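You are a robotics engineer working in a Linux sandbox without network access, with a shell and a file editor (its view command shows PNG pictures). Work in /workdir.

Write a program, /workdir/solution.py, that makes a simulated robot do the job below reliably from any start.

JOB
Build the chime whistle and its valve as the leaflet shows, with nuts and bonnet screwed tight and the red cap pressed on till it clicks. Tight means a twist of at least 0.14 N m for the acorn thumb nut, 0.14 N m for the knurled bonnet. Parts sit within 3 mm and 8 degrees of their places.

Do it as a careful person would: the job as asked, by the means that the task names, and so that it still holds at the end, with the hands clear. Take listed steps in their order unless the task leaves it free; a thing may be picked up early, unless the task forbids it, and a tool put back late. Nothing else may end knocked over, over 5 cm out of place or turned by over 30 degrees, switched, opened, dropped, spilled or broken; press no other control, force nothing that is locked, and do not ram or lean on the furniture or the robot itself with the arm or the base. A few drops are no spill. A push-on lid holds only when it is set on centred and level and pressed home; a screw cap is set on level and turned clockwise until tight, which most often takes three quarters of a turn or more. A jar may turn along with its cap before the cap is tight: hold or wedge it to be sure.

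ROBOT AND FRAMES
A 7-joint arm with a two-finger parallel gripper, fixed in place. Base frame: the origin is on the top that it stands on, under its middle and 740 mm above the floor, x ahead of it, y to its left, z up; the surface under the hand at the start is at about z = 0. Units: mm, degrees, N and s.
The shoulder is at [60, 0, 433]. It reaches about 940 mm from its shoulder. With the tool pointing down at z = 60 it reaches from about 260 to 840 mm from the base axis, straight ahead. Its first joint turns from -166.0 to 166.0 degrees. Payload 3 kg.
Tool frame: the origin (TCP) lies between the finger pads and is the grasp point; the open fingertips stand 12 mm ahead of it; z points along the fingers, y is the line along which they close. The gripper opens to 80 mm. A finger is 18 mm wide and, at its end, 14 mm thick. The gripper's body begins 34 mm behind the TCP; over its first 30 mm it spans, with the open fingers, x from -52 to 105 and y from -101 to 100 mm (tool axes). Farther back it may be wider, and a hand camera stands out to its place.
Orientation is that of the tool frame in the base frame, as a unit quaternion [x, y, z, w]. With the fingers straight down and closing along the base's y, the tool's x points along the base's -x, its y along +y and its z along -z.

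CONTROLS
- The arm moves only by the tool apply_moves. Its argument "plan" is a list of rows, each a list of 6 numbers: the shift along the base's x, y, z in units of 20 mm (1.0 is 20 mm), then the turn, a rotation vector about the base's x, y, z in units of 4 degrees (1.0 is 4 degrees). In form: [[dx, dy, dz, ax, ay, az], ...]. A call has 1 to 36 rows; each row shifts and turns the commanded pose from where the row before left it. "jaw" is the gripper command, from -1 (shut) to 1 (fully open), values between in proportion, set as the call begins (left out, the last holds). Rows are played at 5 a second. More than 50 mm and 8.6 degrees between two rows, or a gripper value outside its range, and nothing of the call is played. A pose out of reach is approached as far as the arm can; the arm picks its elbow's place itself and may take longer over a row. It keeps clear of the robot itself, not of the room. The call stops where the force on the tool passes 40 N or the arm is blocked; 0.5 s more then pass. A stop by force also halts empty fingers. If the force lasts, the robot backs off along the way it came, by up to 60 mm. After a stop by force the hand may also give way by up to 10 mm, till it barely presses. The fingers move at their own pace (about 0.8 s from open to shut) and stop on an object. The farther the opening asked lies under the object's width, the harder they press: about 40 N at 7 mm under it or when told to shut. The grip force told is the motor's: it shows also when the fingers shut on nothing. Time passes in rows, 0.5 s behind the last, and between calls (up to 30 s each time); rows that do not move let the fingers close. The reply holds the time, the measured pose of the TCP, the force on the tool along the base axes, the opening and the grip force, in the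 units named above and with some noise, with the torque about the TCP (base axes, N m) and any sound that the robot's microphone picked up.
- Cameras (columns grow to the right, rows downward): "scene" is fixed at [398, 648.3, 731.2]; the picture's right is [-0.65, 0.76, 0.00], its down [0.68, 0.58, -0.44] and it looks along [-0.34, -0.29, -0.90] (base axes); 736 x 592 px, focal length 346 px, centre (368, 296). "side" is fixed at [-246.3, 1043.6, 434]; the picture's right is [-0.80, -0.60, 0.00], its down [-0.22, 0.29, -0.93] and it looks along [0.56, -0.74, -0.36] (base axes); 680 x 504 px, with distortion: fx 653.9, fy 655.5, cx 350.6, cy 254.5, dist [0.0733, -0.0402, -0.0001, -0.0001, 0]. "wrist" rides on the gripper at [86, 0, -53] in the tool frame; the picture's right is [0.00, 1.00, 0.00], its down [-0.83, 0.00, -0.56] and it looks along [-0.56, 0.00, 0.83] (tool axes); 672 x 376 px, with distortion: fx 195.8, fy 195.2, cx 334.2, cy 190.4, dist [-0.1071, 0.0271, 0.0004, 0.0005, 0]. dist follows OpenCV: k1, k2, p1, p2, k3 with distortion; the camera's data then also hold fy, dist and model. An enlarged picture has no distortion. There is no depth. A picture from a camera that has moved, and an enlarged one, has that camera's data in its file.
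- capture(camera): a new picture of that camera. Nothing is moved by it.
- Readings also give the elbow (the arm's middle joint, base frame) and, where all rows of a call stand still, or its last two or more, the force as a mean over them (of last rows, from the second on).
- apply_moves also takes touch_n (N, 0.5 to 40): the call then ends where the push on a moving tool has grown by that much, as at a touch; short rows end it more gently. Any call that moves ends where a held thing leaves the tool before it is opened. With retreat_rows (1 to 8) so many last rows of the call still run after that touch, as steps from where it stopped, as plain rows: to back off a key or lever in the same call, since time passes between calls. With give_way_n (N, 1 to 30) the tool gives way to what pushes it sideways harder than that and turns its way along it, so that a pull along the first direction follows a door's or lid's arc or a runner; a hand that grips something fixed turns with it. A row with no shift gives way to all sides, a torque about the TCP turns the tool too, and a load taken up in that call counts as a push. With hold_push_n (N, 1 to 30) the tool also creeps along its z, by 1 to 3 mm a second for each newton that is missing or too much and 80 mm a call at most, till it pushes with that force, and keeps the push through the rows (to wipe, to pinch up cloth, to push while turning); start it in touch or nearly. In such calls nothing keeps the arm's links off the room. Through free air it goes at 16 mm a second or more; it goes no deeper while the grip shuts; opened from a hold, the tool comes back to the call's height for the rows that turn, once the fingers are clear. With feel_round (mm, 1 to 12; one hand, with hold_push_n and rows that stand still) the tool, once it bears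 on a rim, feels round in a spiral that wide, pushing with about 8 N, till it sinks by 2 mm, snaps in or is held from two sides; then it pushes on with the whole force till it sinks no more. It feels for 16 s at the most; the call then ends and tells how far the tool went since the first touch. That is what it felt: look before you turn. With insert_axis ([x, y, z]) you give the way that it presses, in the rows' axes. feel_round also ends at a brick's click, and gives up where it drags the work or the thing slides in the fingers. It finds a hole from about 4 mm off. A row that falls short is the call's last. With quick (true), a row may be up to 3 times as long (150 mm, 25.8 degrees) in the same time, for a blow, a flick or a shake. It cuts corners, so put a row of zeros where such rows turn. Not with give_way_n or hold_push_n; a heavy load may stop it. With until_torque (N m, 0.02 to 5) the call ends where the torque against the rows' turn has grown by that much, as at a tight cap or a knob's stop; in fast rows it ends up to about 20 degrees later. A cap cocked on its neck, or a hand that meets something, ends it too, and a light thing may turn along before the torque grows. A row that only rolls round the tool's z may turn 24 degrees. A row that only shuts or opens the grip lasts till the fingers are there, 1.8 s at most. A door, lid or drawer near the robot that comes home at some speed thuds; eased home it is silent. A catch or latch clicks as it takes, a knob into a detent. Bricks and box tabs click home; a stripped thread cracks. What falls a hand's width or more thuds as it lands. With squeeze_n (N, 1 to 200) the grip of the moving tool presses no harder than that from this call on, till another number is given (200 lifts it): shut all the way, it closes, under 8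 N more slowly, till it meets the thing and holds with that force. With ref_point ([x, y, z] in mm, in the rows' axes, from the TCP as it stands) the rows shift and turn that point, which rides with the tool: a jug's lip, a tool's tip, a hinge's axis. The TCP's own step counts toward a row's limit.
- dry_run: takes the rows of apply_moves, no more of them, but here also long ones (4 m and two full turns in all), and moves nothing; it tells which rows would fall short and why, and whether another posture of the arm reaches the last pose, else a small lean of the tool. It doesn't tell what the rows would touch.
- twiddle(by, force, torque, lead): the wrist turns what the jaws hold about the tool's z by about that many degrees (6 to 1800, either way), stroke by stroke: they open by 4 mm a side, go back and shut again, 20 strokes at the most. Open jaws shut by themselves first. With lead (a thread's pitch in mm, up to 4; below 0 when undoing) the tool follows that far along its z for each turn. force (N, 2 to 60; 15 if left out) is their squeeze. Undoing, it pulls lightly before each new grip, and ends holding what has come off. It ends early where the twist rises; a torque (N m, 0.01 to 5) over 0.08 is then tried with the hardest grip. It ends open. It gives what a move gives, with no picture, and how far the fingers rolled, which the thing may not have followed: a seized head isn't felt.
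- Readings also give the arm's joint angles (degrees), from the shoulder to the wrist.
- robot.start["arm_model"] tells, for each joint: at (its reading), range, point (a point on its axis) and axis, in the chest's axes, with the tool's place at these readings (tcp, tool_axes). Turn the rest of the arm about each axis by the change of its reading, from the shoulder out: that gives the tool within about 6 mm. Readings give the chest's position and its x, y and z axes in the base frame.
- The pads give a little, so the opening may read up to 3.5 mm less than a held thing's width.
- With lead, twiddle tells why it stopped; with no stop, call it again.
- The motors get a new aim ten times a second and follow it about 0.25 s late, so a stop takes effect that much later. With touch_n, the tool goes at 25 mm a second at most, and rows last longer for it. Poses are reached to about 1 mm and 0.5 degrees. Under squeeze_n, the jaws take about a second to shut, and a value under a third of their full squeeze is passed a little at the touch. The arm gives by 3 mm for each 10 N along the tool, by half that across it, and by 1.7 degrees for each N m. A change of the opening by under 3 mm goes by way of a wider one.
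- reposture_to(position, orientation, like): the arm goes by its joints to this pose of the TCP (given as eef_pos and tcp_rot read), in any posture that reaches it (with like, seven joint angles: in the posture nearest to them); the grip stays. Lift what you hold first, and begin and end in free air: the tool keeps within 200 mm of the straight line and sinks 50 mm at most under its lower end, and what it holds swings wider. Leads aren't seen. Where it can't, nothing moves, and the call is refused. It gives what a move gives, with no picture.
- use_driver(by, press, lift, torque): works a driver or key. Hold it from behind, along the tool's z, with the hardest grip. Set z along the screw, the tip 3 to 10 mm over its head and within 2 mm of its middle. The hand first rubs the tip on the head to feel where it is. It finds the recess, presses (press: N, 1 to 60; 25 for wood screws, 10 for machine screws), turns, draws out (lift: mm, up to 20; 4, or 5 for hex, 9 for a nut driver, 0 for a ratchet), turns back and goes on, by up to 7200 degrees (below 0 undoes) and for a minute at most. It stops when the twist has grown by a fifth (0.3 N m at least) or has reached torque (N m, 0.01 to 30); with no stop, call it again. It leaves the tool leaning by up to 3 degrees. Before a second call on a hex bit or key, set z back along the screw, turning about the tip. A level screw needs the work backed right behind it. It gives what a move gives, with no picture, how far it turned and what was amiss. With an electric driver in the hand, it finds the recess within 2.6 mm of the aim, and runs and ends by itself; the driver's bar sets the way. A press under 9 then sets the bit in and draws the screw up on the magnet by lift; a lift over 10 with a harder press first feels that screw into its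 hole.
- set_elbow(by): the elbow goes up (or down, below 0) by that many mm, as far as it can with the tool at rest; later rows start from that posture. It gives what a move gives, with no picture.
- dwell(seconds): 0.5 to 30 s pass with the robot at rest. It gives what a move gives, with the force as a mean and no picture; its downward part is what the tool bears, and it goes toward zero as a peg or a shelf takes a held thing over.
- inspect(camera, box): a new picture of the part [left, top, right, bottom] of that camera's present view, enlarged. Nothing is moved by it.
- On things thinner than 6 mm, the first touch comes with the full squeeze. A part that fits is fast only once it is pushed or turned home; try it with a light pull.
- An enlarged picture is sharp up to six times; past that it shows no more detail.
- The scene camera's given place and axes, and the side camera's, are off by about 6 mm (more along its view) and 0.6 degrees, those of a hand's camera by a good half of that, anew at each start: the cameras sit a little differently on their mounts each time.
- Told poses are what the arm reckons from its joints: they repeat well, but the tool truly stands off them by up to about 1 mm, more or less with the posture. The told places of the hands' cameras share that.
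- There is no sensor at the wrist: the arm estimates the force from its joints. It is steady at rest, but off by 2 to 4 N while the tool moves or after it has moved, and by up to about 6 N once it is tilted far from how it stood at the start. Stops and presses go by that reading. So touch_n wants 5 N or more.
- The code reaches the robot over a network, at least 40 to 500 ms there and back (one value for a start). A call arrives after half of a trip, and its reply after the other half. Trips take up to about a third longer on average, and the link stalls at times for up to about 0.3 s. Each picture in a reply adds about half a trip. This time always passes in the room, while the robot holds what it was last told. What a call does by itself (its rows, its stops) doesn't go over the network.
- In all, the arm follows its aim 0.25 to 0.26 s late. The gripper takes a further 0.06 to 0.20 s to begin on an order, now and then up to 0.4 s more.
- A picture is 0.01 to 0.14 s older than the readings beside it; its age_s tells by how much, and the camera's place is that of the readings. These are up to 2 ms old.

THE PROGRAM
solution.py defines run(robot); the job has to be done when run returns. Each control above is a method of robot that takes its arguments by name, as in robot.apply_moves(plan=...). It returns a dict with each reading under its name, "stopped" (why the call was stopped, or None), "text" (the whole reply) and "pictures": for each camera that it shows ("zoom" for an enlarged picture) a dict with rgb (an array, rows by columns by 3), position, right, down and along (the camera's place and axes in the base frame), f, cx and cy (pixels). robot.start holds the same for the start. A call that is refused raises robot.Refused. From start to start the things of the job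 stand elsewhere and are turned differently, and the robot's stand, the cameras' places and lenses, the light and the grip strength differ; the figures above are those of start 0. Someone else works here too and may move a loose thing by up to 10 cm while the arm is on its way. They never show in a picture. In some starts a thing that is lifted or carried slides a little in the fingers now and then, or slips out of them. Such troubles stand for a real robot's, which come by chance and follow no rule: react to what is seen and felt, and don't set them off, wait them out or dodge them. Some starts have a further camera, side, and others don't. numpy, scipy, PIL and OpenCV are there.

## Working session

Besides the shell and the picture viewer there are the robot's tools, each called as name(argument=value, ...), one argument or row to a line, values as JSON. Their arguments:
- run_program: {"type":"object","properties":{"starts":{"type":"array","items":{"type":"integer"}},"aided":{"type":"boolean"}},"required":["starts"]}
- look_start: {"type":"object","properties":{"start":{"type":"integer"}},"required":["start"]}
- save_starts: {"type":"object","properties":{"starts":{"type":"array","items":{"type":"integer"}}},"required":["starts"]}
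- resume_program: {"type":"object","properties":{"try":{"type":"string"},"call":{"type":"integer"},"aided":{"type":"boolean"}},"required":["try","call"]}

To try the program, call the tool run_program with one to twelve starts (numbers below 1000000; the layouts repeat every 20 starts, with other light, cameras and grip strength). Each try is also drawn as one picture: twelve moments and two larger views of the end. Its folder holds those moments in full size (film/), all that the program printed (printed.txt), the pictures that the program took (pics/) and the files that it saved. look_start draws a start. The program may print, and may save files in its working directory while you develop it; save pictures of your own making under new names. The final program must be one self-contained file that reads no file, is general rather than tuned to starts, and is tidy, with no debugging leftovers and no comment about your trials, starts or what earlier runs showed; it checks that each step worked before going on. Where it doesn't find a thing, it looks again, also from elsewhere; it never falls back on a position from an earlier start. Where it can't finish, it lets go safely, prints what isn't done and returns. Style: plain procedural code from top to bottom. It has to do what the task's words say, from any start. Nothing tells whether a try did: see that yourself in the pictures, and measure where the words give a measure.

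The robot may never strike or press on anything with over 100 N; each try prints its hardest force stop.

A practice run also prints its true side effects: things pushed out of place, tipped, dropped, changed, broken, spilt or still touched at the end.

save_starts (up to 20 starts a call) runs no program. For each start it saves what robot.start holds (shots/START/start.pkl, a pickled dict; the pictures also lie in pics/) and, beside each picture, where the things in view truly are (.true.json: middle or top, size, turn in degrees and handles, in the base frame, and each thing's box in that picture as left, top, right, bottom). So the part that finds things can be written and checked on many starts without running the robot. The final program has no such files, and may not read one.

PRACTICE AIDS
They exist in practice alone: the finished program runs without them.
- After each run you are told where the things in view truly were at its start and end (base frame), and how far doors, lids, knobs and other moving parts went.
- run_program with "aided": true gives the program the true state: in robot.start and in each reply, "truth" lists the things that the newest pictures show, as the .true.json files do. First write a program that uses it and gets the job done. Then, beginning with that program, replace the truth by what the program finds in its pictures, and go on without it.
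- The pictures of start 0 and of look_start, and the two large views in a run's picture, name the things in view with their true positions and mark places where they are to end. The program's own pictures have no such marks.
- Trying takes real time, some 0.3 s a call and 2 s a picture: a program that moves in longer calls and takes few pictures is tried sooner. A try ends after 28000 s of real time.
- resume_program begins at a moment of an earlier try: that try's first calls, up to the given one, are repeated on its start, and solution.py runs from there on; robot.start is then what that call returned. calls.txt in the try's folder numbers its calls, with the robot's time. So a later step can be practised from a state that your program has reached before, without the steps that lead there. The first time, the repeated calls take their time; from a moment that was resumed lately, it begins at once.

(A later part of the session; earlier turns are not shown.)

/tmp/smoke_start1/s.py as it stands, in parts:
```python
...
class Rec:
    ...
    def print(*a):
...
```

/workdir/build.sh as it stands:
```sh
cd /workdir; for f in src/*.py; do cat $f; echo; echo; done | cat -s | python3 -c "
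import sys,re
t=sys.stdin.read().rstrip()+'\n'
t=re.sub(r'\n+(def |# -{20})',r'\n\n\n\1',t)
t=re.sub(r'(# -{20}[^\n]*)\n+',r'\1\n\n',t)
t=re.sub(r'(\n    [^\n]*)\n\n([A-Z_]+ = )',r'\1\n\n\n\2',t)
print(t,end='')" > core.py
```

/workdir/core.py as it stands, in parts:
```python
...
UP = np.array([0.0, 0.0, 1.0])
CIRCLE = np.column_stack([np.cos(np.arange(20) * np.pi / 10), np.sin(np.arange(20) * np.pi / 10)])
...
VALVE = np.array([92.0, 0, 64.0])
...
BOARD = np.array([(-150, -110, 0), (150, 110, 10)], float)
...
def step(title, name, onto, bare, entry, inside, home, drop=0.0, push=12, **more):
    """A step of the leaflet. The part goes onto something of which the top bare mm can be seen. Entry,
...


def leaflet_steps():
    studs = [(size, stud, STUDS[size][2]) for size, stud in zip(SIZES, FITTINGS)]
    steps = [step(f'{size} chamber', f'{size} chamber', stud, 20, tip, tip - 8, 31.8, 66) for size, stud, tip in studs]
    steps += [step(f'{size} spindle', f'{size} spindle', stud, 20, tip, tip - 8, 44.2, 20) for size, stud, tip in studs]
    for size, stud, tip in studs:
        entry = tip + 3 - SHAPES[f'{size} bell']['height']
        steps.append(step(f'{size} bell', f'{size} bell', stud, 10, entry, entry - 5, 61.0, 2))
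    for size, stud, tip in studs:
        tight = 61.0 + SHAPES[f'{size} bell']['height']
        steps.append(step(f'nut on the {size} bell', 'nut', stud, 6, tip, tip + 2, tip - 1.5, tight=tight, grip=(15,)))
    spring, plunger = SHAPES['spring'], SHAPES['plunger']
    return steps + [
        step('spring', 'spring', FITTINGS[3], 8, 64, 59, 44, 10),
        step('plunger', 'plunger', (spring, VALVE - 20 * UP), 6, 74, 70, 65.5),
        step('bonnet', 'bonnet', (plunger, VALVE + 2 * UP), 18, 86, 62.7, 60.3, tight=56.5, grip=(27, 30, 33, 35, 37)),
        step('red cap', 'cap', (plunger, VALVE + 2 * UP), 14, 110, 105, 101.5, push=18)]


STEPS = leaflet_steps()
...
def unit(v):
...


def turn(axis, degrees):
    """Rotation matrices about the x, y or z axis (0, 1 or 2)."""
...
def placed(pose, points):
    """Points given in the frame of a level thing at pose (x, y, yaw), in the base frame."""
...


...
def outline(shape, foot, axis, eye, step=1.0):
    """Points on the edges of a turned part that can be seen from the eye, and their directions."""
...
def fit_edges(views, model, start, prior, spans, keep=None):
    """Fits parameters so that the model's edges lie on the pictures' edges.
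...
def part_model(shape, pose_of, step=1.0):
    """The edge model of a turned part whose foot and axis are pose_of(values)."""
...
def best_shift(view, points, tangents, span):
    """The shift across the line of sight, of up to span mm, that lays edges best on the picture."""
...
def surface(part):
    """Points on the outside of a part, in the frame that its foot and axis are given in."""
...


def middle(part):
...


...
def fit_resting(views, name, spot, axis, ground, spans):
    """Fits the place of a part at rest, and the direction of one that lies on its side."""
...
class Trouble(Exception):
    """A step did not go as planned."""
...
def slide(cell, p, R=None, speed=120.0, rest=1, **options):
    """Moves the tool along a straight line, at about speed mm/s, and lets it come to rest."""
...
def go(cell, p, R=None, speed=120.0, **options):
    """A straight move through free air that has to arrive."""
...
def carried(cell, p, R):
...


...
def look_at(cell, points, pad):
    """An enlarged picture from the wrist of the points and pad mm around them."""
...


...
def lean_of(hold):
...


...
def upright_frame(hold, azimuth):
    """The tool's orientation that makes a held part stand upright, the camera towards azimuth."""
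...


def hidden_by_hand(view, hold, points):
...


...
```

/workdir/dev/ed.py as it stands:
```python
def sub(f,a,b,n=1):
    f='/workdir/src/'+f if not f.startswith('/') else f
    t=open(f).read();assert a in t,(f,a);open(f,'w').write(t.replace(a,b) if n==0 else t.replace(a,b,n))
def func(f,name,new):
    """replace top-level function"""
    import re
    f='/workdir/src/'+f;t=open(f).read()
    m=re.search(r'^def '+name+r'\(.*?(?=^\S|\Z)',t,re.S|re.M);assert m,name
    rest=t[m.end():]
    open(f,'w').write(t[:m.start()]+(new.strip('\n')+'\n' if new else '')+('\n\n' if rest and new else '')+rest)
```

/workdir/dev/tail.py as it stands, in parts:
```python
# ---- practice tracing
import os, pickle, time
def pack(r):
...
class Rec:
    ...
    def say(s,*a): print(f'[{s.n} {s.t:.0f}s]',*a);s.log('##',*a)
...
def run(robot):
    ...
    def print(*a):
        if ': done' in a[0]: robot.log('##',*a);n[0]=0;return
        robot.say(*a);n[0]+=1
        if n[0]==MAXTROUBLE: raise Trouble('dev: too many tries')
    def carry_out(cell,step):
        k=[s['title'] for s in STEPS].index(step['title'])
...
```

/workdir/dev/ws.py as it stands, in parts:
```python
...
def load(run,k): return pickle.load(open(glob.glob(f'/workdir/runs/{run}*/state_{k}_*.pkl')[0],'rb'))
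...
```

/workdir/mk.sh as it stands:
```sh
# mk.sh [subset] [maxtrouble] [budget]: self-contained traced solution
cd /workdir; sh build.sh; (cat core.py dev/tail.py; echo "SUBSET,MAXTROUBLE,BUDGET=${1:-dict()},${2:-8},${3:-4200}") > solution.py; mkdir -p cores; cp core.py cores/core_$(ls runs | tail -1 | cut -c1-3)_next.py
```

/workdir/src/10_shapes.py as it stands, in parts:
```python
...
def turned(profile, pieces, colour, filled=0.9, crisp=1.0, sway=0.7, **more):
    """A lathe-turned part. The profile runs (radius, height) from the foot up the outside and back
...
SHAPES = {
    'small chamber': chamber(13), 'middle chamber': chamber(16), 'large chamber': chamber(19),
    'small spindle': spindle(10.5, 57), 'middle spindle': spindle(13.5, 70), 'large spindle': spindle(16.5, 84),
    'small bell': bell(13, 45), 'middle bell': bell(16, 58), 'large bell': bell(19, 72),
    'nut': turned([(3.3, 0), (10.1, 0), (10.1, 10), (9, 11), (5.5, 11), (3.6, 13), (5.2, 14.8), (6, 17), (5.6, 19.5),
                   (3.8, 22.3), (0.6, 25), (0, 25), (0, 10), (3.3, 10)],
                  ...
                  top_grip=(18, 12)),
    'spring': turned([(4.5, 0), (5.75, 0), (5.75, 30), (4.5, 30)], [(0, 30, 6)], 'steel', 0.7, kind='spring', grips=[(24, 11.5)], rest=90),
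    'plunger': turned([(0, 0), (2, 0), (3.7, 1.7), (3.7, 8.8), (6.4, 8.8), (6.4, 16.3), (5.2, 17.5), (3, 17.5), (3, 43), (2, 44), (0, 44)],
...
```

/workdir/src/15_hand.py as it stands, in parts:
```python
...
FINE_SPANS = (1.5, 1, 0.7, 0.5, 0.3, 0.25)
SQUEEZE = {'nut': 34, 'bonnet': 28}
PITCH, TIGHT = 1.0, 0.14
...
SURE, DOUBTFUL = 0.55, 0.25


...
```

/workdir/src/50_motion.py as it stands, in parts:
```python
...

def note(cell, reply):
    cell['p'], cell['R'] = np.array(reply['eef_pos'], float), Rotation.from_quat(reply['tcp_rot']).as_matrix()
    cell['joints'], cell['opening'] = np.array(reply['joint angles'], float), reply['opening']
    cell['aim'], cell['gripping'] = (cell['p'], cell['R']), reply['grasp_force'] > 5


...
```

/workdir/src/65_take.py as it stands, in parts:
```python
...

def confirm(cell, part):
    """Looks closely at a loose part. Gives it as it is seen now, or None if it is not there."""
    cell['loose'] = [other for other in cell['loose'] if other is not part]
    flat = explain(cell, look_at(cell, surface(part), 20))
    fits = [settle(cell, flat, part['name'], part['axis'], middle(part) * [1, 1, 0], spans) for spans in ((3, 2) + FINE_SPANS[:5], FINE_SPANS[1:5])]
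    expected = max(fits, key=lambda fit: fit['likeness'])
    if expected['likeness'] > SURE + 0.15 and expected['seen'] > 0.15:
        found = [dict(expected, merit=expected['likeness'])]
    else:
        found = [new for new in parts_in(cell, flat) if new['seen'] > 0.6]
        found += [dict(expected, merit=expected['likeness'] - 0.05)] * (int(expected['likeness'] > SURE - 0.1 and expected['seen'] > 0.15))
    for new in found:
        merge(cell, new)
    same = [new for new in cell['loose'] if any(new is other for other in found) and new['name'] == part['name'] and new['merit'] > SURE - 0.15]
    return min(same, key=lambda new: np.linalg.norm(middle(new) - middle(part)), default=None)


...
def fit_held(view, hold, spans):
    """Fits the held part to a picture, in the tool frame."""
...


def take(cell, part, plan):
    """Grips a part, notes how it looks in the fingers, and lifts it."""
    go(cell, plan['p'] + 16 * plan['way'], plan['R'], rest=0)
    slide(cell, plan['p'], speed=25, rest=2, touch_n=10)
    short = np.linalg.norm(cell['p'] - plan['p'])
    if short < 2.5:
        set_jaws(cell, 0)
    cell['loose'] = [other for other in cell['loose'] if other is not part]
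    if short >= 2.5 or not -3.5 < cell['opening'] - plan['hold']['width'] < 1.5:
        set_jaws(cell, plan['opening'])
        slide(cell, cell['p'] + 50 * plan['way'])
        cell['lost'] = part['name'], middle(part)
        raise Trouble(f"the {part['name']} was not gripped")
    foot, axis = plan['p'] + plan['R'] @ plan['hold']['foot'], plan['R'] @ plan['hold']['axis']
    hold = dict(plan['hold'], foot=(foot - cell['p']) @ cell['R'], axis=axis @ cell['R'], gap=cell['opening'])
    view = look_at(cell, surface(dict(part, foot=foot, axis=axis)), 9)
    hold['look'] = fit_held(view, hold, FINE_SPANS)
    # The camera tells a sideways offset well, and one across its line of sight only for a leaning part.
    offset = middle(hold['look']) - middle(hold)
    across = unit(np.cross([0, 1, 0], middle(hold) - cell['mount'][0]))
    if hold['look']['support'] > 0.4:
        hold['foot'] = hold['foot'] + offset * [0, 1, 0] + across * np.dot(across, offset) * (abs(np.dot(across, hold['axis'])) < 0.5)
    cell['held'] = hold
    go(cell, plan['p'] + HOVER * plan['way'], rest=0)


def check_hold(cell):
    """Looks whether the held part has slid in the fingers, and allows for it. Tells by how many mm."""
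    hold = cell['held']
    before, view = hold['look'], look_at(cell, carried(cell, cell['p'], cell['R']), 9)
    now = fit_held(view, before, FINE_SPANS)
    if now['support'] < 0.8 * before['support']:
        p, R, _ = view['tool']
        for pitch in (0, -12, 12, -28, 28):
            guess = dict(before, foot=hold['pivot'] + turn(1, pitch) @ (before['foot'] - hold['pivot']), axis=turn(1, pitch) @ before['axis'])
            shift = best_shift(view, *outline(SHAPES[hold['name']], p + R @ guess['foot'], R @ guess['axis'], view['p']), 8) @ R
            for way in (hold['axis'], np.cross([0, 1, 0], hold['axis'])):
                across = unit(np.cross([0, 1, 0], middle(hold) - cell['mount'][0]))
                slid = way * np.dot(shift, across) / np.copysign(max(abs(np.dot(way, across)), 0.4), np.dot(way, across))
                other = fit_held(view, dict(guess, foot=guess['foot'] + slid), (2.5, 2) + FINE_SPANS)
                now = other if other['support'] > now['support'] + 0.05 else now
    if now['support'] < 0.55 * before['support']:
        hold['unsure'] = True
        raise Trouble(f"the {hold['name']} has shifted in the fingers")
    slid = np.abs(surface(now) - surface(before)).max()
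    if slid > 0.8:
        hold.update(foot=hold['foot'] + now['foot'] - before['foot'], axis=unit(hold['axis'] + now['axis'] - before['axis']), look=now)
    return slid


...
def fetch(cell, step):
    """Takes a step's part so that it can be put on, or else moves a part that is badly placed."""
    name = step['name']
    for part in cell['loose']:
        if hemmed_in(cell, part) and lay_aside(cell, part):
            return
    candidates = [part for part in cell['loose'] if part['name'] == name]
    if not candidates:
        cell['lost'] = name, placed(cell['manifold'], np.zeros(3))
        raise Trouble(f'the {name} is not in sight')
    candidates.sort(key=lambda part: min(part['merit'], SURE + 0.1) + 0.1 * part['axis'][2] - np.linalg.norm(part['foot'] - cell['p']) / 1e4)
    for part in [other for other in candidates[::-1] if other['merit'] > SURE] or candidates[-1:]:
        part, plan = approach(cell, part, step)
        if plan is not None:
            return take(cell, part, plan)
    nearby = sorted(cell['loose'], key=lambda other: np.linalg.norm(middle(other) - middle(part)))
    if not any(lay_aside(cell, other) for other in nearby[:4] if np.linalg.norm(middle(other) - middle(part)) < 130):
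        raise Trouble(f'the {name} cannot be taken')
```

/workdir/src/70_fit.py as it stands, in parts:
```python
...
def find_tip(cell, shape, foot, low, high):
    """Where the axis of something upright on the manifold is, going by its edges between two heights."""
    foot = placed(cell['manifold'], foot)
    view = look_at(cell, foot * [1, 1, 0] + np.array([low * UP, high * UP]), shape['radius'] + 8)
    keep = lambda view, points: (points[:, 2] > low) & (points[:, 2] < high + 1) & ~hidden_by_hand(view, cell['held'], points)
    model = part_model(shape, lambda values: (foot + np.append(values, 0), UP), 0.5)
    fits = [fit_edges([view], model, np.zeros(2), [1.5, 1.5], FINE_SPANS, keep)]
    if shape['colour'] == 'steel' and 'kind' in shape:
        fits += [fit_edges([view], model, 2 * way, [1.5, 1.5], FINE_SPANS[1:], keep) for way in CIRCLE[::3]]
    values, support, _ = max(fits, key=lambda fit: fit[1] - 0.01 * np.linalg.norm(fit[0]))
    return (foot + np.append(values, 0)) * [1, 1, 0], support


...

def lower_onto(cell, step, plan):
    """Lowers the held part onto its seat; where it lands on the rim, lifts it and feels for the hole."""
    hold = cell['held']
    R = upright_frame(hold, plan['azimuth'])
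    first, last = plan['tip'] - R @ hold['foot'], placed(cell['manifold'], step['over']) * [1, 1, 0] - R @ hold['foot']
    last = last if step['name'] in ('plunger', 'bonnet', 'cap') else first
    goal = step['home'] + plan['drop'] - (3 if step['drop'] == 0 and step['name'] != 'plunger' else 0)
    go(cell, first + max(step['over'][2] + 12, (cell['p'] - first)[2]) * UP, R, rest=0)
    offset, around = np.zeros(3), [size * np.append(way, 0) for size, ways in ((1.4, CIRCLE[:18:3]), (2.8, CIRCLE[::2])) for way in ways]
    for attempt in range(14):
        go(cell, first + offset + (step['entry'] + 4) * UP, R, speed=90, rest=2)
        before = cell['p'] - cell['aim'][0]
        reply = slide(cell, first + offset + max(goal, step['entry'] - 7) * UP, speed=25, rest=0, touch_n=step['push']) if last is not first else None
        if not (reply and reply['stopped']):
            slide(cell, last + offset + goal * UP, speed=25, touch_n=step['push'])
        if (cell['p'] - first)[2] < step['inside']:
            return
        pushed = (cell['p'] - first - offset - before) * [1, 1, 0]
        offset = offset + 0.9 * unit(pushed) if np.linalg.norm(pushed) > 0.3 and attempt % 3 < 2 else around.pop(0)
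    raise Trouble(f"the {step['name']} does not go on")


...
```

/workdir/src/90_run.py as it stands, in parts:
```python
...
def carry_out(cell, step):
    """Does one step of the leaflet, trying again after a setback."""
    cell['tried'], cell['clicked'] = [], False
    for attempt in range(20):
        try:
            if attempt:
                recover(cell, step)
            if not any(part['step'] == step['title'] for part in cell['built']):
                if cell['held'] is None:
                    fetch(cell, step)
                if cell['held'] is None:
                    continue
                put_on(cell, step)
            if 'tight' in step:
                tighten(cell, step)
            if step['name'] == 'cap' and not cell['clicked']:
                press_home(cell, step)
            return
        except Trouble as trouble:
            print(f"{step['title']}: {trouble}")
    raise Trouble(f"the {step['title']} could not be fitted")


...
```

View /tmp/a.png

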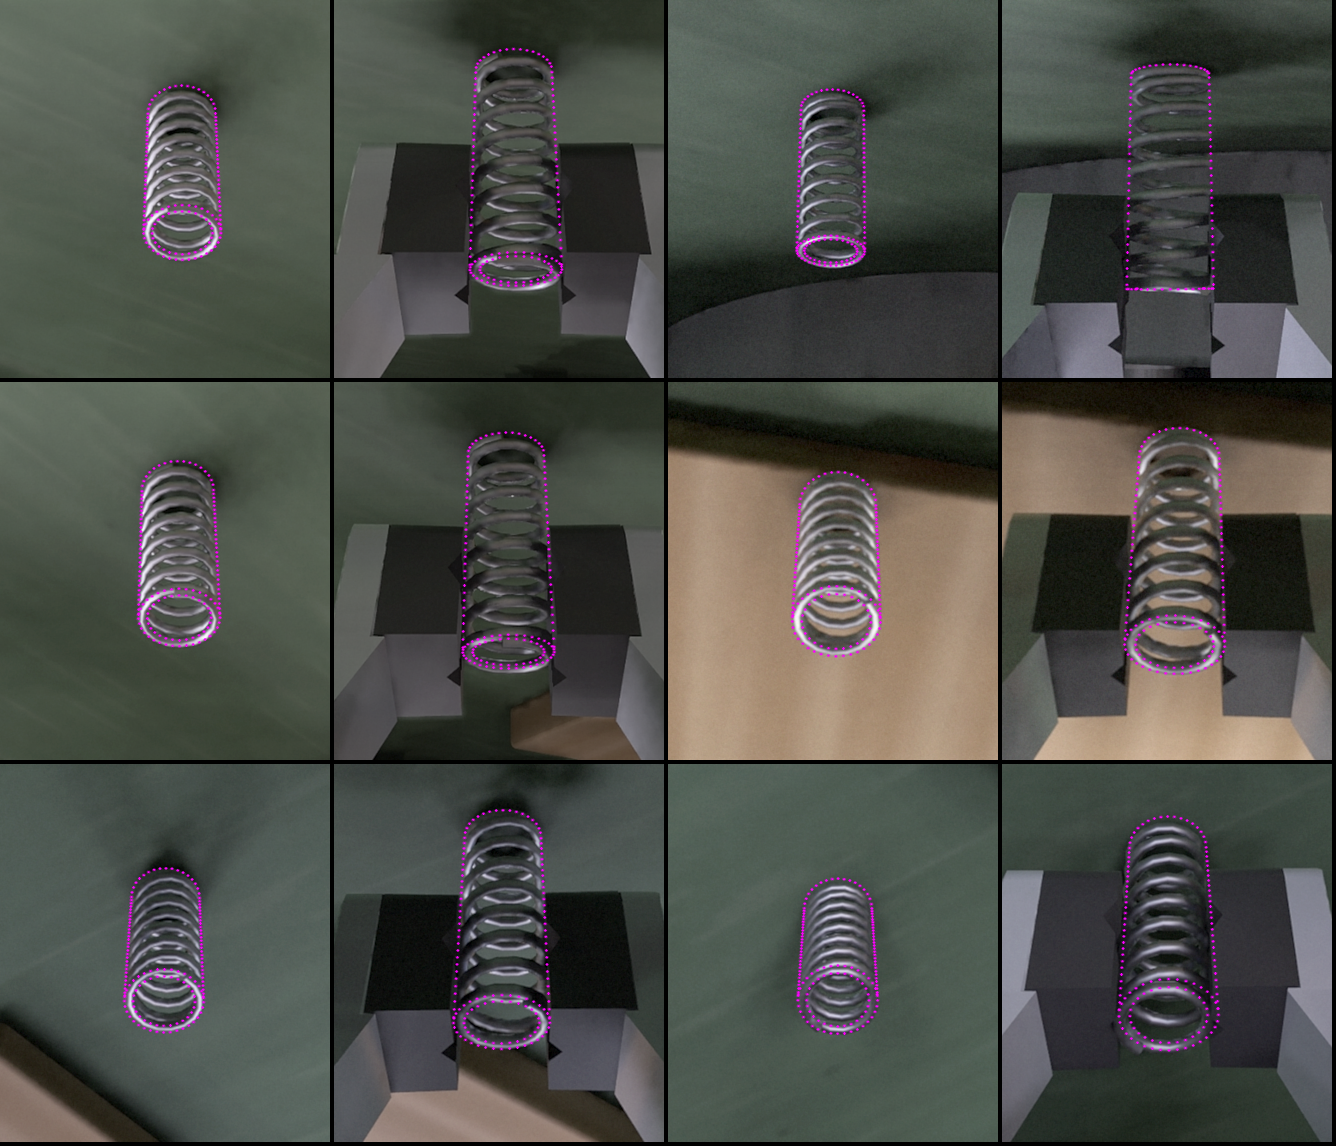

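```bash
cd /workdir && cat > /tmp/e.py <<'E'
from ed import *
sub('10_shapes.py',"turned([(4.5, 0), (5.75, 0), (5.75, 30), (4.5, 30)], [(0, 30, 6)]","turned([(4.6, 0), (5.65, 0), (5.65, 29.5), (4.6, 29.5)], [(0, 30, 6)]")
sub('10_shapes.py',"(spring, VALVE - 20 * UP)","(spring, VALVE - 20.6 * UP)")
sub('15_hand.py',"SQUEEZE =","""FEELERS = np.array([(0, 0, 0), (1.6, 0, 0), (-1.6, 0, 0), (0, 1.3, 0), (0, -1.3, 0), (3.2, 0, 0), (-3.2, 0, 0),
                    (2, 1.5, 0), (-2, -1.5, 0), (2, -1.5, 0), (-2, 1.5, 0)])  # where to feel for a hole: along and across the view
SQUEEZE =""")
sub('65_take.py','''def confirm(cell, part):''','''def sharpen(view, part):
    """Fits a resting part once more, by its edges alone and from starts all round it."""
    ground = BOARD[1, 2] * (surface(part)[:, 2].min() > 5)
    starts = [(size * np.append(way, 0), 0) for size, ways in ((0, CIRCLE[:1]), (2.5, CIRCLE[::3])) for way in ways]
    starts += [(np.zeros(3), angle) for angle in (-5, 5) if part['axis'][2] < 0.99]
    fits = [fit_resting([view], part['name'], middle(part) * [1, 1, 0] + shift, turn(2, angle) @ part['axis'], ground, FINE_SPANS) for shift, angle in starts]
    return max(fits, key=lambda fit: fit[1] - 0.01 * np.linalg.norm(middle(fit[0]) - middle(part)))[0]


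def confirm(cell, part):''')
sub('65_take.py','''    return min(same, key=lambda new: np.linalg.norm(middle(new) - middle(part)), default=None)
''','''    seen = min(same, key=lambda new: np.linalg.norm(middle(new) - middle(part)), default=None)
    if seen is not None and SHAPES[seen['name']]['colour'] == 'steel':
        seen.update(sharpen(flat['view'], seen))
    return seen
''')
sub('65_take.py','''def take(cell, part, plan):''','''def find_held(cell, view, expected, pitches):
    """Finds the held part in a picture, though it may have slid in the fingers or pitched about them."""
    (p, R, _), best = view['tool'], fit_held(view, expected, FINE_SPANS)
    across = unit(np.cross([0, 1, 0], middle(expected) - cell['mount'][0]))
    for pitch in pitches:
        axis = turn(1, pitch) @ expected['axis']
        foot = expected['pivot'] + turn(1, pitch) @ (expected['foot'] - expected['pivot'])
        shift = np.dot(best_shift(view, *outline(SHAPES[expected['name']], p + R @ foot, R @ axis, view['p']), 8) @ R, across)
        for way in (axis, np.cross([0, 1, 0], axis)):
            slid = way * shift / np.copysign(max(abs(np.dot(way, across)), 0.4), np.dot(way, across))
            other = fit_held(view, dict(expected, foot=foot + slid, axis=axis), (2.5, 2) + FINE_SPANS)
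            best = other if other['support'] > best['support'] + 0.05 else best
    return best


def take(cell, part, plan):''')
sub('65_take.py','''    hold['look'] = fit_held(view, hold, FINE_SPANS)
    # The camera tells a sideways offset well, and one across its line of sight only for a leaning part.
    offset = middle(hold['look']) - middle(hold)
    across = unit(np.cross([0, 1, 0], middle(hold) - cell['mount'][0]))
    if hold['look']['support'] > 0.4:
        hold['foot'] = hold['foot'] + offset * [0, 1, 0] + across * np.dot(across, offset) * (abs(np.dot(across, hold['axis'])) < 0.5)
''','''    hold['look'] = find_held(cell, view, hold, (0,))
    # The camera tells a sideways offset well, and a small one across its line of sight only for a leaning part.
    offset = middle(hold['look']) - middle(hold)
    across = unit(np.cross([0, 1, 0], middle(hold) - cell['mount'][0]))
    level = unit(np.cross([0, 1, 0], UP @ cell['R']))
    if hold['look']['support'] > 0.4:
        hold['foot'] = hold['foot'] + offset * [0, 1, 0]
        if abs(np.dot(across, hold['axis'])) < 0.5:
            hold['foot'] += across * np.dot(across, offset)
        elif abs(np.dot(across, offset)) > 1.5 and abs(np.dot(across, level)) > 0.4:
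            hold['foot'] += level * np.dot(across, offset) / np.dot(across, level)
''')
func('65_take.py','check_hold','''
def check_hold(cell):
    """Looks whether the held part has slid in the fingers, and allows for it. Tells by how many mm."""
    hold = cell['held']
    before, view = hold['look'], look_at(cell, carried(cell, cell['p'], cell['R']), 9)
    now = find_held(cell, view, before, ())
    if now['support'] < 0.8 * before['support'] or hold['width'] < 14:
        now = find_held(cell, view, before, (0, -12, 12, -28, 28))
    if now['support'] < 0.55 * before['support']:
        hold['unsure'] = True
        raise Trouble(f"the {hold['name']} has shifted in the fingers")
    slid = np.abs(surface(now) - surface(before)).max()
    if slid > 0.8:
        hold.update(foot=hold['foot'] + now['foot'] - before['foot'], axis=unit(hold['axis'] + now['axis'] - before['axis']), look=now)
    return slid
''')
sub('65_take.py','''        raise Trouble(f'the {name} cannot be taken')''','''        part['merit'], cell['lost'] = SURE - 0.18, (name, middle(part))
        raise Trouble(f'the {name} cannot be taken')''')
sub('70_fit.py','''    fits = [fit_edges([view], model, np.zeros(2), [1.5, 1.5], FINE_SPANS, keep)]
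    if shape['colour'] == 'steel' and 'kind' in shape:
        fits += [fit_edges([view], model, 2 * way, [1.5, 1.5], FINE_SPANS[1:], keep) for way in CIRCLE[::3]]
    values, support, _ = max(fits, key=lambda fit: fit[1] - 0.01 * np.linalg.norm(fit[0]))
''','''    values, support, _ = fit_edges([view], model, np.zeros(2), [1.5, 1.5], FINE_SPANS, keep)
''')
func('70_fit.py','lower_onto','''
def lower_onto(cell, step, plan):
    """Lowers the held part onto its seat; where it lands on the rim, lifts it and feels for the hole."""
    hold = cell['held']
    R = upright_frame(hold, plan['azimuth'])
    first, last = plan['tip'] - R @ hold['foot'], placed(cell['manifold'], step['over']) * [1, 1, 0] - R @ hold['foot']
    last = last if step['name'] in ('plunger', 'bonnet', 'cap') else first
    goal = step['home'] + plan['drop'] - (3 if step['drop'] == 0 and step['name'] != 'plunger' else 0)
    go(cell, first + max(step['over'][2] + 12, (cell['p'] - first)[2]) * UP, R, rest=0)
    for offset in FEELERS @ turn(2, plan['azimuth']).T:
        go(cell, first + offset + (step['entry'] + 4) * UP, R, speed=90, rest=2)
        if offset.any() and check_hold(cell) > 1.5:
            break
        reply = slide(cell, first + offset + max(goal, step['entry'] - 7) * UP, speed=25, rest=0, touch_n=step['push']) if last is not first else None
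        if not (reply and reply['stopped']):
            slide(cell, last + offset + goal * UP, speed=25, touch_n=step['push'])
        if (cell['p'] - first)[2] < step['inside']:
            return
    raise Trouble(f"the {step['name']} does not go on")
''')
E
dev/py /tmp/e.py; sh build.sh
cat > dev/steel7.py <<'E'
from at import *
D=pickle.load(open('/tmp/steel.pkl','rb'));ims=[]
look={}
for d in D:
    v=d['view'];name=(d['part'] or d['hold'] or {}).get('name');t0=time.time()
    if d['who']=='find_tip' and d['k'] in(13,14,15):
        foot,low,high=d['tip'];step=STEPS[d['k']];shape=step['onto'][0];hold=d['hold'];foot=placed(d['cell']['manifold'],step['onto'][1]);high=step['over'][2];low=high-step['bare']
        f=unit((foot-v['p'])*[1,1,0]);s=np.cross(UP,f);F=lambda x:np.round([x[:2]@f[:2],x[:2]@s[:2]],1)
        keep = lambda view, points: (points[:, 2] > low) & (points[:, 2] < high + 1) & ~hidden_by_hand(view, hold, points)
        val,sup,_=fit_edges([v], part_model(shape, lambda values: (foot + np.append(values, 0), UP), 0.5), np.zeros(2), [1.5, 1.5], FINE_SPANS, keep)
        print(d['run'],d['n'],'tip',d['k'],F(val),round(sup,2))
    if d['who']=='confirm' and name in('plunger','spring'):
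        p=d['part'];f=unit((middle(p)-v['p'])*[1,1,0]);o=[]
        for sh in (0,3.7,-3.7):
            q=sharpen(v,dict(p,foot=p['foot']+sh*f));o.append(((middle(q)-middle(p))@f).round(1))
        print(d['run'],d['n'],'confirm',name,*o,round(time.time()-t0,1))
    if d['who']=='take':
        h=find_held(d['cell'],v,d['hold'],(0,));look[d['run']]=h;across = unit(np.cross([0, 1, 0], middle(h) - d['cell']['mount'][0]))
        print(d['run'],d['n'],'take',name,'across',round((middle(h)-middle(d['hold']))@across,1),(middle(h)-middle(d['hold'])).round(1),round(h['support'],2),round(lean_of(h)-lean_of(d['hold']),1))
    if d['who']=='check_hold':
        b=look[d['run']];h0=find_held(d['cell'],v,b,());h=find_held(d['cell'],v,b,(0,-12,12,-28,28))
        print(d['run'],d['n'],'check',name,*[(round(np.abs(surface(x)-surface(b)).max(),1).item(),round(x['support'],2).item(),round(lean_of(x)-lean_of(b),1).item()) for x in (h0,h)],round(time.time()-t0,1))
E
dev/py dev/steel7.py; grep -h "slipped\|shifted" runs/02*/printed.txt | head -20
```

```text
[77 146s] middle spindle: the middle spindle slipped out of the fingers
[113 207s] middle bell: the middle bell has shifted in the fingers
[114 208s] middle bell: the middle bell slipped out of the fingers
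[67 116s] small chamber: the plunger slipped out of the fingersTraceback (most recent call last):
  File "/tmp/e.py", line 3, in <module>
    sub('10_shapes.py',"(spring, VALVE - 20 * UP)","(spring, VALVE - 20.6 * UP)")
    ~~~^^^^^^^^^^^^^^^^^^^^^^^^^^^^^^^^^^^^^^^^^^^^^^^^^^^^^^^^^^^^^^^^^^^^^^^^^^
  File "/workdir/dev/ed.py", line 3, in sub
    t=open(f).read();assert a in t,(f,a);open(f,'w').write(t.replace(a,b) if n==0 else t.replace(a,b,n))
                            ^^^^^^
AssertionError: ('/workdir/src/10_shapes.py', '(spring, VALVE - 20 * UP)')
Traceback (most recent call last):
  File "/workdir/dev/steel7.py", line 15, in <module>
    q=sharpen(v,dict(p,foot=p['foot']+sh*f));o.append(((middle(q)-middle(p))@f).round(1))
      ^^^^^^^
NameError: name 'sharpen' is not defined
```

```bash
cd /workdir && sed -i '2d' /tmp/e.py && sed -i "2s/10_shapes/12_fixtures/" /tmp/e.py && dev/py /tmp/e.py; sh build.sh; dev/py dev/steel7.py
```

```text
023_start100 446 confirm spring -1.7 -1.6 -1.7 0.4
023_start100 450 take spring across 0.8 [-0.1  0.3  1.1] 0.63 0.2
023_start100 457 check spring (1.7, 0.63, 0.2) (10.5, 0.7, 27.9) 0.4
023_start100 474 confirm plunger -0.3 -0.3 -0.3 0.7
023_start100 478 take plunger across 0.9 [1.2 0.6 0.1] 0.87 0.5
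023_start100 488 check plunger (0.4, 0.91, -0.2) (0.4, 0.91, -0.2) 0.8
023_start100 489 tip 13 [-1.  -0.2] 0.7
023_start100 511 take bonnet across 0.2 [-0.6  0.3  0.7] 0.88 -0.6
023_start100 518 check bonnet (0.4, 0.89, 0.0) (0.4, 0.89, 0.0) 1.3
023_start100 519 tip 14 [ 0.1 -0.5] 0.91
023_start100 553 take cap across 1.0 [0.7 0.4 0.8] 0.77 1.4
023_start100 560 check cap (0.2, 0.83, 0.4) (0.2, 0.83, 0.4) 0.7
023_start100 561 tip 15 [-2.4  0.5] 0.95
023_start101 536 confirm spring -0.2 -0.0 -0.2 0.7
023_start101 540 take spring across 0.2 [-0.   0.1  0.3] 0.67 0.1
023_start101 547 check spring (1.1, 0.64, -0.2) (1.1, 0.64, -0.2) 0.7
023_start101 559 confirm plunger -0.7 -0.7 -0.7 0.8
023_start101 563 take plunger across 0.4 [ 1.1  0.2 -0.4] 0.81 0.2
023_start101 570 check plunger (0.7, 0.87, 0.7) (0.7, 0.87, 0.7) 0.8
023_start101 571 tip 13 [-0.6  0. ] 0.8
023_start101 587 take bonnet across 0.1 [ 0.6 -0.1 -0.3] 0.76 -0.1
023_start101 594 check bonnet (0.5, 0.78, -0.1) (0.5, 0.78, -0.1) 1.1
023_start101 595 tip 14 [0.4 0.1] 0.95
023_start101 661 take cap across -1.0 [-1.  -0.  -0.5] 0.51 0.5
023_start101 668 check cap (0.9, 0.86, 0.1) (0.9, 0.86, 0.1) 0.8
023_start101 669 tip 15 [-0.1 -0.1] 0.95
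024_start100 561 confirm spring -0.2 -0.1 -0.2 0.9
024_start100 565 take spring across 0.7 [-0.1  0.4  1. ] 0.66 0.7
024_start100 572 check spring (0.9, 0.61, 0.7) (12.9, 0.67, 28.0) 0.7
024_start100 585 confirm plunger -0.9 -0.4 -0.9 1.1
024_start100 589 take plunger across 0.8 [0.8 0.1 0.4] 0.72 -0.1
024_start100 597 check plunger (0.6, 0.81, -0.2) (0.6, 0.81, -0.2) 1.2
024_start100 598 tip 13 [-1.1  0.2] 0.72
024_start100 633 check plunger (0.9, 0.47, -0.1) (6.7, 0.77, -11.0) 1.4
024_start100 634 tip 13 [-0.9  0.3] 0.74
024_start100 653 take bonnet across 0.4 [-0.2  0.6  0.7] 0.87 -0.6
024_start100 660 check bonnet (0.3, 0.89, -0.0) (0.3, 0.89, -0.0) 1.4
024_start100 661 tip 14 [-0.1 -0.4] 0.86
024_start100 789 take cap across 1.1 [0.8 0.3 0.7] 0.79 1.2
024_start100 796 check cap (0.3, 0.85, 0.2) (0.3, 0.85, 0.2) 0.5
024_start100 797 tip 15 [-0.4  0.3] 0.95
024_start102 611 confirm spring 0.9 0.9 -1.4 0.5
024_start102 615 take spring across 0.3 [0.2 0.2 0.3] 0.84 0.9
024_start102 623 check spring (0.2, 0.81, 0.9) (0.2, 0.81, 0.9) 0.6
024_start102 636 confirm plunger 0.1 0.1 0.1 1.2
024_start102 640 take plunger across 0.5 [ 1.2  0.2 -0.3] 0.81 -0.0
024_start102 647 check plunger (0.7, 0.78, 0.6) (0.7, 0.78, 0.6) 0.9
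024_start102 648 tip 13 [-1.1  0.4] 0.77
024_start102 663 take bonnet across -0.2 [-0.3  0.3 -0. ] 0.88 0.1
024_start102 670 check bonnet (0.3, 0.88, -0.0) (0.3, 0.88, -0.0) 1.5
024_start102 671 tip 14 [ 0.4 -0.7] 0.92
024_start102 793 take cap across 0.7 [ 1.  -0.2  0.1] 0.85 0.4
024_start102 800 check cap (0.7, 0.85, -0.0) (0.7, 0.85, -0.0) 0.5
024_start102 801 tip 15 [-0.1  1. ] 0.85
024_start111 627 confirm spring -1.5 -1.5 -1.5 0.6
024_start111 631 take spring across 0.4 [-0.6 -0.2  1. ] 0.77 0.1
024_start111 639 check spring (0.6, 0.82, 0.6) (0.6, 0.82, 0.6) 0.6
024_start111 652 confirm plunger -1.0 -1.0 -1.0 1.0
024_start111 656 take plunger across 0.4 [ 0.1 -0.2  0.4] 0.9 0.4
024_start111 664 check plunger (0.1, 0.85, -0.1) (0.1, 0.85, -0.1) 0.9
024_start111 665 tip 13 [-0.8  0.1] 0.75
024_start111 681 take bonnet across 0.4 [-0.3  0.   0.8] 0.88 -0.1
024_start111 688 check bonnet (0.2, 0.9, -0.1) (0.2, 0.9, -0.1) 1.3
024_start111 689 tip 14 [ 0.6 -0.9] 0.93
024_start111 815 take cap across -0.8 [-0.7  0.  -0.5] 0.62 0.1
024_start111 842 take cap across 0.7 [ 0.9 -0.1  0.2] 0.72 0.4
024_start111 850 check cap (1.1, 0.66, -0.4) (1.1, 0.66, -0.4) 0.6
024_start111 851 tip 15 [0.1 1.3] 0.85
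025_start111 81 take nut across 0.9 [-0.8  0.2  1.6] 0.71 1.5
025_start111 104 take nut across 0.9 [-0.3 -0.6  1.2] 0.69 1.3
025_start111 123 confirm spring 0.3 0.3 0.3 0.6
025_start111 127 take spring across 0.7 [ 0.2 -0.   0.7] 0.62 0.1
025_start111 134 check spring (0.4, 0.57, -0.5) (5.4, 0.74, 11.6) 0.6
025_start111 158 confirm plunger 0.4 0.4 0.4 0.8
025_start111 162 take plunger across 3.5 [ 4.8 -0.2  0.8] 0.85 0.6
025_start111 169 check plunger (0.3, 0.9, 0.0) (0.3, 0.9, 0.0) 0.8
025_start111 170 tip 13 [-0.9 -0.3] 0.74
025_start111 225 take middle bell across 0.4 [0.1 0.5 0.4] 0.78 1.9
```

```bash
cd /workdir && cat > /tmp/e.py <<'E'
from ed import *
sub('65_take.py',"    if now['support'] < 0.8 * before['support'] or hold['width'] < 14:","    if now['support'] < 0.8 * before['support']:")
sub('65_take.py',"            best = other if other['support'] > best['support'] + 0.05 else best\n    return best","            fits.append((other['support'] - 0.05 - abs(pitch) / 250, other))\n    return max(fits, key=lambda fit: fit[0])[1]")
sub('65_take.py',"    (p, R, _), best = view['tool'], fit_held(view, expected, FINE_SPANS)\n","    (p, R, _), unmoved = view['tool'], fit_held(view, expected, FINE_SPANS)\n    fits = [(unmoved['support'], unmoved)]\n")
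sub('70_fit.py',"check_hold(cell) > 1.5","check_hold(cell) > 2")
sub('50_motion.py','''def note(cell, reply):''','''SETBACKS = (Trouble, ValueError, cv2.error)  # the latter two where a picture shows nothing that can be fitted


def note(cell, reply):''')
sub('90_run.py',"except Trouble as trouble","except SETBACKS as trouble",0)
sub('/workdir/dev/tail.py',"        robot.say(*a);n[0]+=1\n","        robot.say(*a);n[0]+=1\n        if sys.exc_info()[0] and not isinstance(sys.exc_info()[1],Trouble): robot.say(traceback.format_exc())\n")
sub('/workdir/dev/tail.py',"import os, pickle, time","import os, pickle, time, sys, traceback")
E
dev/py /tmp/e.py; sh mk.sh; cat dev/smoke.py; cat dev/mm.sh; (timeout 500 python3 dev/smoke.py 3 "[0,3,6,9,12,13,14,15]" 2>&1 | tail -15)
```

```text
"""runs solution.py on the mock: smoke.py layout [subset]"""
import sys,runpy;sys.path.insert(0,'/workdir/dev')
from mock import *
os.makedirs('/tmp/smoke_start1',exist_ok=True);os.chdir('/tmp/smoke_start1')
t=open('/workdir/solution.py').read()
if len(sys.argv)>2: t+=f'\nSUBSET={{1:{sys.argv[2]}}}\n'
open('s.py','w').write(t);runpy.run_path('s.py')['run'](Mock(int(sys.argv[1])))
# mm.sh timeout "args" "args" ...
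T=$1; shift; cd /workdir
printf '%s\n' "$@" | xargs -P2 -I{} sh -c "OMP_NUM_THREADS=1 OPENBLAS_NUM_THREADS=1 timeout $T python3 dev/mock.py {} > '/tmp/o_{}.txt' 2>&1"
for a in "$@"; do echo "== $a"; grep -v ': done' "/tmp/o_$a.txt" | awk '!/\[seat\]/ || /lean -?[1-9]/' | cut -c1-210 | uniq | head -${N:-14}; tail -1 "/tmp/o_$a.txt" | cut -c1-200; done
   [seat] small chamber [ 0.03 -0.05] -0.2 0.6 lean 63 turned None
   [seat] small spindle [-0.04  0.01] -0.0 0.0 lean 0 turned None
   [seat] small bell [0.19 0.14] -0.0 0.0 lean 0 turned None
   [seat] nut on the small bell [-0.03 -0.43] -1.8 0.0 lean 0 turned 125.0
   [seat] spring [0.03 0.03] 8.0 0.0 lean 0 turned None
   [seat] plunger [0.38 0.03] -0.0 0.0 lean 0 turned None
   [seat] bonnet [ 0.36 -0.33] -1.8 0.0 lean 0 turned 45.0
   [seat] red cap [0.31 0.34] -0.8 0.0 lean 0 turned None
[349 513s] end, real 56 cpu 57
```

run_program(
  starts=[203,204,205,206],
  aided=true,
)

```text
start 203: the program ran to its end; ended at 1337 s after 675 calls; force stops 2, the hardest at 40 N; side effects: none; picture: runs/026_start203/film.png
truly, at the start (base frame, mm): whistle manifold middle [309.0, 364.0, 70.0], turned 1.0 degrees; small steam chamber middle [149.0, 596.0, 11.0], turned 127.0 degrees; small whistle spindle middle [306.0, 731.0, 29.0], turned -68.0 degrees; small whistle bell middle [373.0, 548.0, 33.0], turned -125.0 degrees; middle steam chamber middle [450.0, 558.0, 21.0], turned 105.0 degrees; middle whistle spindle middle [259.0, 748.0, 35.0], turned 62.0 degrees; middle whistle bell middle [513.0, 594.0, 29.0], turned 129.0 degrees; large steam chamber middle [279.0, 576.0, 21.0], turned -103.0 degrees; large whistle spindle middle [173.0, 708.0, 42.0], turned 154.0 degrees; large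 whistle bell middle [500.0, 710.0, 36.0], turned -167.0 degrees; valve spring middle [275.0, 182.0, 15.0], turned 50.0 degrees; valve plunger middle [425.0, 181.0, 22.0], turned -77.0 degrees; acorn thumb nut middle [294.0, -81.0, 23.0], turned -110.0 degrees; acorn thumb nut middle [439.0, 56.0, 23.0], turned -56.0 degrees; acorn thumb nut middle [384.0, 96.0, 23.0], turned 137.0 degrees; knurled bonnet middle [254.0, 125.0, 17.0], turned 176.0 degrees
truly, at the end (base frame, mm): whistle manifold middle [309.0, 363.0, 70.0], turned 0.0 degrees; small steam chamber middle [217.0, 362.0, 42.0], turned -116.0 degrees; small whistle spindle middle [217.0, 362.0, 72.0], turned -53.0 degrees; small whistle bell middle [217.0, 362.0, 83.0], turned -145.0 degrees; middle steam chamber middle [273.0, 363.0, 42.0], turned 102.0 degrees; middle whistle spindle middle [273.0, 363.0, 79.0], turned 39.0 degrees; middle whistle bell middle [273.0, 363.0, 90.0], turned 116.0 degrees; large steam chamber middle [335.0, 363.0, 42.0], turned -117.0 degrees; large whistle spindle middle [335.0, 363.0, 86.0], turned 125.0 degrees; large whistle bell middle [335.0, 363.0, 97.0], turned 10.0 degrees; valve spring middle [401.0, 364.0, 59.0], turned 37.0 degrees; valve plunger middle [401.0, 364.0, 88.0], turned -33.0 degrees; acorn thumb nut middle [273.0, 363.0, 131.0], turned -67.0 degrees; acorn thumb nut middle [335.0, 363.0, 145.0], turned -18.0 degrees; acorn thumb nut middle [217.0, 362.0, 118.0], turned -177.0 degrees; knurled bonnet middle [401.0, 364.0, 73.0], turned -161.0 degrees
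[675 1337s] end, real 1702 cpu 93

start 204: the program ran to its end; ended at 1829 s after 738 calls; force stops 0; side effects: none; picture: runs/026_start204/film.png
truly, at the start (base frame, mm): whistle manifold middle [395.0, -38.0, 70.0], turned -28.0 degrees; small steam chamber middle [582.0, 59.0, 11.0], turned -122.0 degrees; small whistle spindle middle [757.0, 327.0, 29.0], turned -8.0 degrees; small whistle bell middle [409.0, 151.0, 23.0], turned -28.0 degrees; middle steam chamber middle [334.0, 142.0, 11.0], turned 157.0 degrees; middle whistle spindle middle [509.0, 242.0, 45.0], turned 116.0 degrees; middle whistle bell middle [823.0, 237.0, 16.0], turned 107.0 degrees; large steam chamber middle [482.0, 49.0, 11.0], turned -28.0 degrees; large whistle spindle middle [438.0, 264.0, 42.0], turned -26.0 degrees; large whistle bell middle [524.0, 349.0, 19.0], turned -145.0 degrees; valve spring middle [569.0, -16.0, 15.0], turned -61.0 degrees; valve plunger middle [267.0, -133.0, 32.0], turned 156.0 degrees; acorn thumb nut middle [175.0, -303.0, 23.0], turned -137.0 degrees; acorn thumb nut middle [208.0, -227.0, 23.0], turned 132.0 degrees; acorn thumb nut middle [189.0, -83.0, 23.0], turned 54.0 degrees; knurled bonnet middle [305.0, -416.0, 17.0], turned -84.0 degrees
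truly, at the end (base frame, mm): whistle manifold middle [395.0, -38.0, 70.0], turned -28.0 degrees; small steam chamber middle [314.0, 5.0, 42.0], turned 17.0 degrees; small whistle spindle middle [314.0, 5.0, 72.0], turned 144.0 degrees; small whistle bell middle [314.0, 6.0, 83.0], turned 61.0 degrees; middle steam chamber middle [363.0, -21.0, 42.0], turned 125.0 degrees; middle whistle spindle middle [363.0, -21.0, 79.0], turned -90.0 degrees; middle whistle bell middle [363.0, -21.0, 90.0], turned 164.0 degrees; large steam chamber middle [418.0, -50.0, 42.0], turned -43.0 degrees; large whistle spindle middle [418.0, -50.0, 86.0], turned -62.0 degrees; large whistle bell middle [418.0, -50.0, 97.0], turned -125.0 degrees; valve spring middle [476.0, -81.0, 59.0], turned -95.0 degrees; valve plunger middle [476.0, -82.0, 88.0], turned -70.0 degrees; acorn thumb nut middle [418.0, -50.0, 145.0], turned -93.0 degrees; acorn thumb nut middle [363.0, -21.0, 131.0], turned 150.0 degrees; acorn thumb nut middle [314.0, 5.0, 118.0], turned 61.0 degrees; knurled bonnet middle [476.0, -81.0, 73.0], turned -58.0 degrees
[104 202s] large chamber: the large chamber slipped out of the fingers
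[237 465s] middle bell: the middle bell slipped out of the fingers
[262 512s] middle bell: the middle bell does not go on
[736 1828s] end, real 2396 cpu 135

start 205: the program ran to its end; ended at 1072 s after 615 calls; force stops 0; side effects: none; picture: runs/026_start205/film.png
truly, at the start (base frame, mm): whistle manifold middle [405.0, -308.0, 70.0], turned -180.0 degrees; small steam chamber middle [673.0, -122.0, 11.0], turned 141.0 degrees; small whistle spindle middle [659.0, -522.0, 29.0], turned 108.0 degrees; small whistle bell middle [852.0, -250.0, 23.0], turned -102.0 degrees; middle steam chamber middle [358.0, -153.0, 11.0], turned 108.0 degrees; middle whistle spindle middle [799.0, -200.0, 45.0], turned -155.0 degrees; middle whistle bell middle [682.0, -173.0, 39.0], turned -86.0 degrees; large steam chamber middle [842.0, -183.0, 11.0], turned -139.0 degrees; large whistle spindle middle [491.0, -175.0, 42.0], turned -66.0 degrees; large whistle bell middle [487.0, -419.0, 36.0], turned -36.0 degrees; valve spring middle [-45.0, -327.0, 15.0], turned 78.0 degrees; valve plunger middle [40.0, -469.0, 32.0], turned -110.0 degrees; acorn thumb nut middle [433.0, -171.0, 13.0], turned -8.0 degrees; acorn thumb nut middle [307.0, -139.0, 13.0], turned 55.0 degrees; acorn thumb nut middle [243.0, -240.0, 13.0], turned -35.0 degrees; knurled bonnet middle [31.0, -224.0, 27.0], turned 13.0 degrees
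truly, at the end (base frame, mm): whistle manifold middle [405.0, -308.0, 70.0], turned 180.0 degrees; small steam chamber middle [497.0, -308.0, 42.0], turned 116.0 degrees; small whistle spindle middle [497.0, -308.0, 72.0], turned 8.0 degrees; small whistle bell middle [497.0, -308.0, 83.0], turned 58.0 degrees; middle steam chamber middle [441.0, -308.0, 42.0], turned 83.0 degrees; middle whistle spindle middle [441.0, -308.0, 79.0], turned -177.0 degrees; middle whistle bell middle [441.0, -308.0, 90.0], turned -108.0 degrees; large steam chamber middle [379.0, -308.0, 42.0], turned 95.0 degrees; large whistle spindle middle [379.0, -307.0, 86.0], turned -80.0 degrees; large whistle bell middle [379.0, -307.0, 97.0], turned -44.0 degrees; valve spring middle [313.0, -307.0, 59.0], turned 137.0 degrees; valve plunger middle [313.0, -308.0, 88.0], turned -52.0 degrees; acorn thumb nut middle [497.0, -308.0, 118.0], turned 65.0 degrees; acorn thumb nut middle [441.0, -308.0, 131.0], turned 10.0 degrees; acorn thumb nut middle [379.0, -307.0, 145.0], turned -37.0 degrees; knurled bonnet middle [313.0, -307.0, 73.0], turned -15.0 degrees
[615 1072s] end, real 1409 cpu 81

start 206: the program ran to its end; ended at 625 s after 329 calls; force stops 0; side effects: none; picture: runs/026_start206/film.png
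truly, at the start (base frame, mm): whistle manifold middle [370.0, 204.0, 70.0], turned -82.0 degrees; small steam chamber middle [219.0, 230.0, 11.0], turned 95.0 degrees; small whistle spindle middle [214.0, 410.0, 39.0], turned 12.0 degrees; small whistle bell middle [301.0, 595.0, 33.0], turned -78.0 degrees; middle steam chamber middle [146.0, 349.0, 11.0], turned 116.0 degrees; middle whistle spindle middle [530.0, 441.0, 35.0], turned -175.0 degrees; middle whistle bell middle [386.0, 382.0, 39.0], turned 138.0 degrees; large steam chamber middle [225.0, 612.0, 21.0], turned -35.0 degrees; large whistle spindle middle [318.0, 661.0, 42.0], turned -165.0 degrees; large whistle bell middle [517.0, 481.0, 19.0], turned -113.0 degrees; valve spring middle [153.0, 102.0, 15.0], turned 64.0 degrees; valve plunger middle [203.0, -249.0, 22.0], turned 106.0 degrees; acorn thumb nut middle [388.0, -239.0, 13.0], turned 0.0 degrees; acorn thumb nut middle [279.0, 36.0, 13.0], turned 54.0 degrees; acorn thumb nut middle [371.0, -132.0, 23.0], turned 159.0 degrees; knurled bonnet middle [447.0, -111.0, 27.0], turned 174.0 degrees
truly, at the end (base frame, mm): whistle manifold middle [370.0, 204.0, 70.0], turned -82.0 degrees; small steam chamber middle [357.0, 295.0, 43.0], turned 73.0 degrees; small whistle spindle middle [357.0, 295.0, 73.0], turned -9.0 degrees; small whistle bell middle [301.0, 595.0, 33.0], turned -78.0 degrees; middle steam chamber middle [365.0, 240.0, 43.0], turned 72.0 degrees; middle whistle spindle middle [530.0, 441.0, 35.0], turned -175.0 degrees; middle whistle bell middle [386.0, 382.0, 39.0], turned 138.0 degrees; large steam chamber middle [373.0, 178.0, 43.0], turned -77.0 degrees; large whistle spindle middle [318.0, 661.0, 42.0],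 turned -165.0 degrees; large whistle bell middle [517.0, 481.0, 19.0], turned -113.0 degrees; valve spring middle [153.0, 102.0, 15.0], turned 64.0 degrees; valve plunger middle [203.0, -249.0, 22.0], turned 106.0 degrees; acorn thumb nut middle [388.0, -239.0, 13.0], turned 0.0 degrees; acorn thumb nut middle [279.0, 36.0, 13.0], turned 54.0 degrees; acorn thumb nut middle [371.0, -132.0, 23.0], turned 159.0 degrees; knurled bonnet middle [447.0, -111.0, 27.0], turned 174.0 degrees
[168 285s] middle spindle: the middle spindle is not in sight
[185 330s] middle spindle: the spring is not where it was
[195 354s] middle spindle: the middle spindle is not where it was
[221 410s] middle spindle: the middle spindle is not where it was
[240 451s] middle spindle: the middle spindle is not where it was
[258 488s] middle spindle: the middle spindle is not where it was
[273 521s] middle spindle: the middle spindle is not where it was
[322 617s] middle spindle: the middle spindle is not where it was
[322 617s] Stopping: dev: too many tries. Not done: middle spindle, large spindle, small bell, middle bell, large bell, nut on the small bell, nut on the middle bell, nut on the large bell, spring, plunger, bonnet, red cap.
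[325 624s] end, real 655 cpu 130
```

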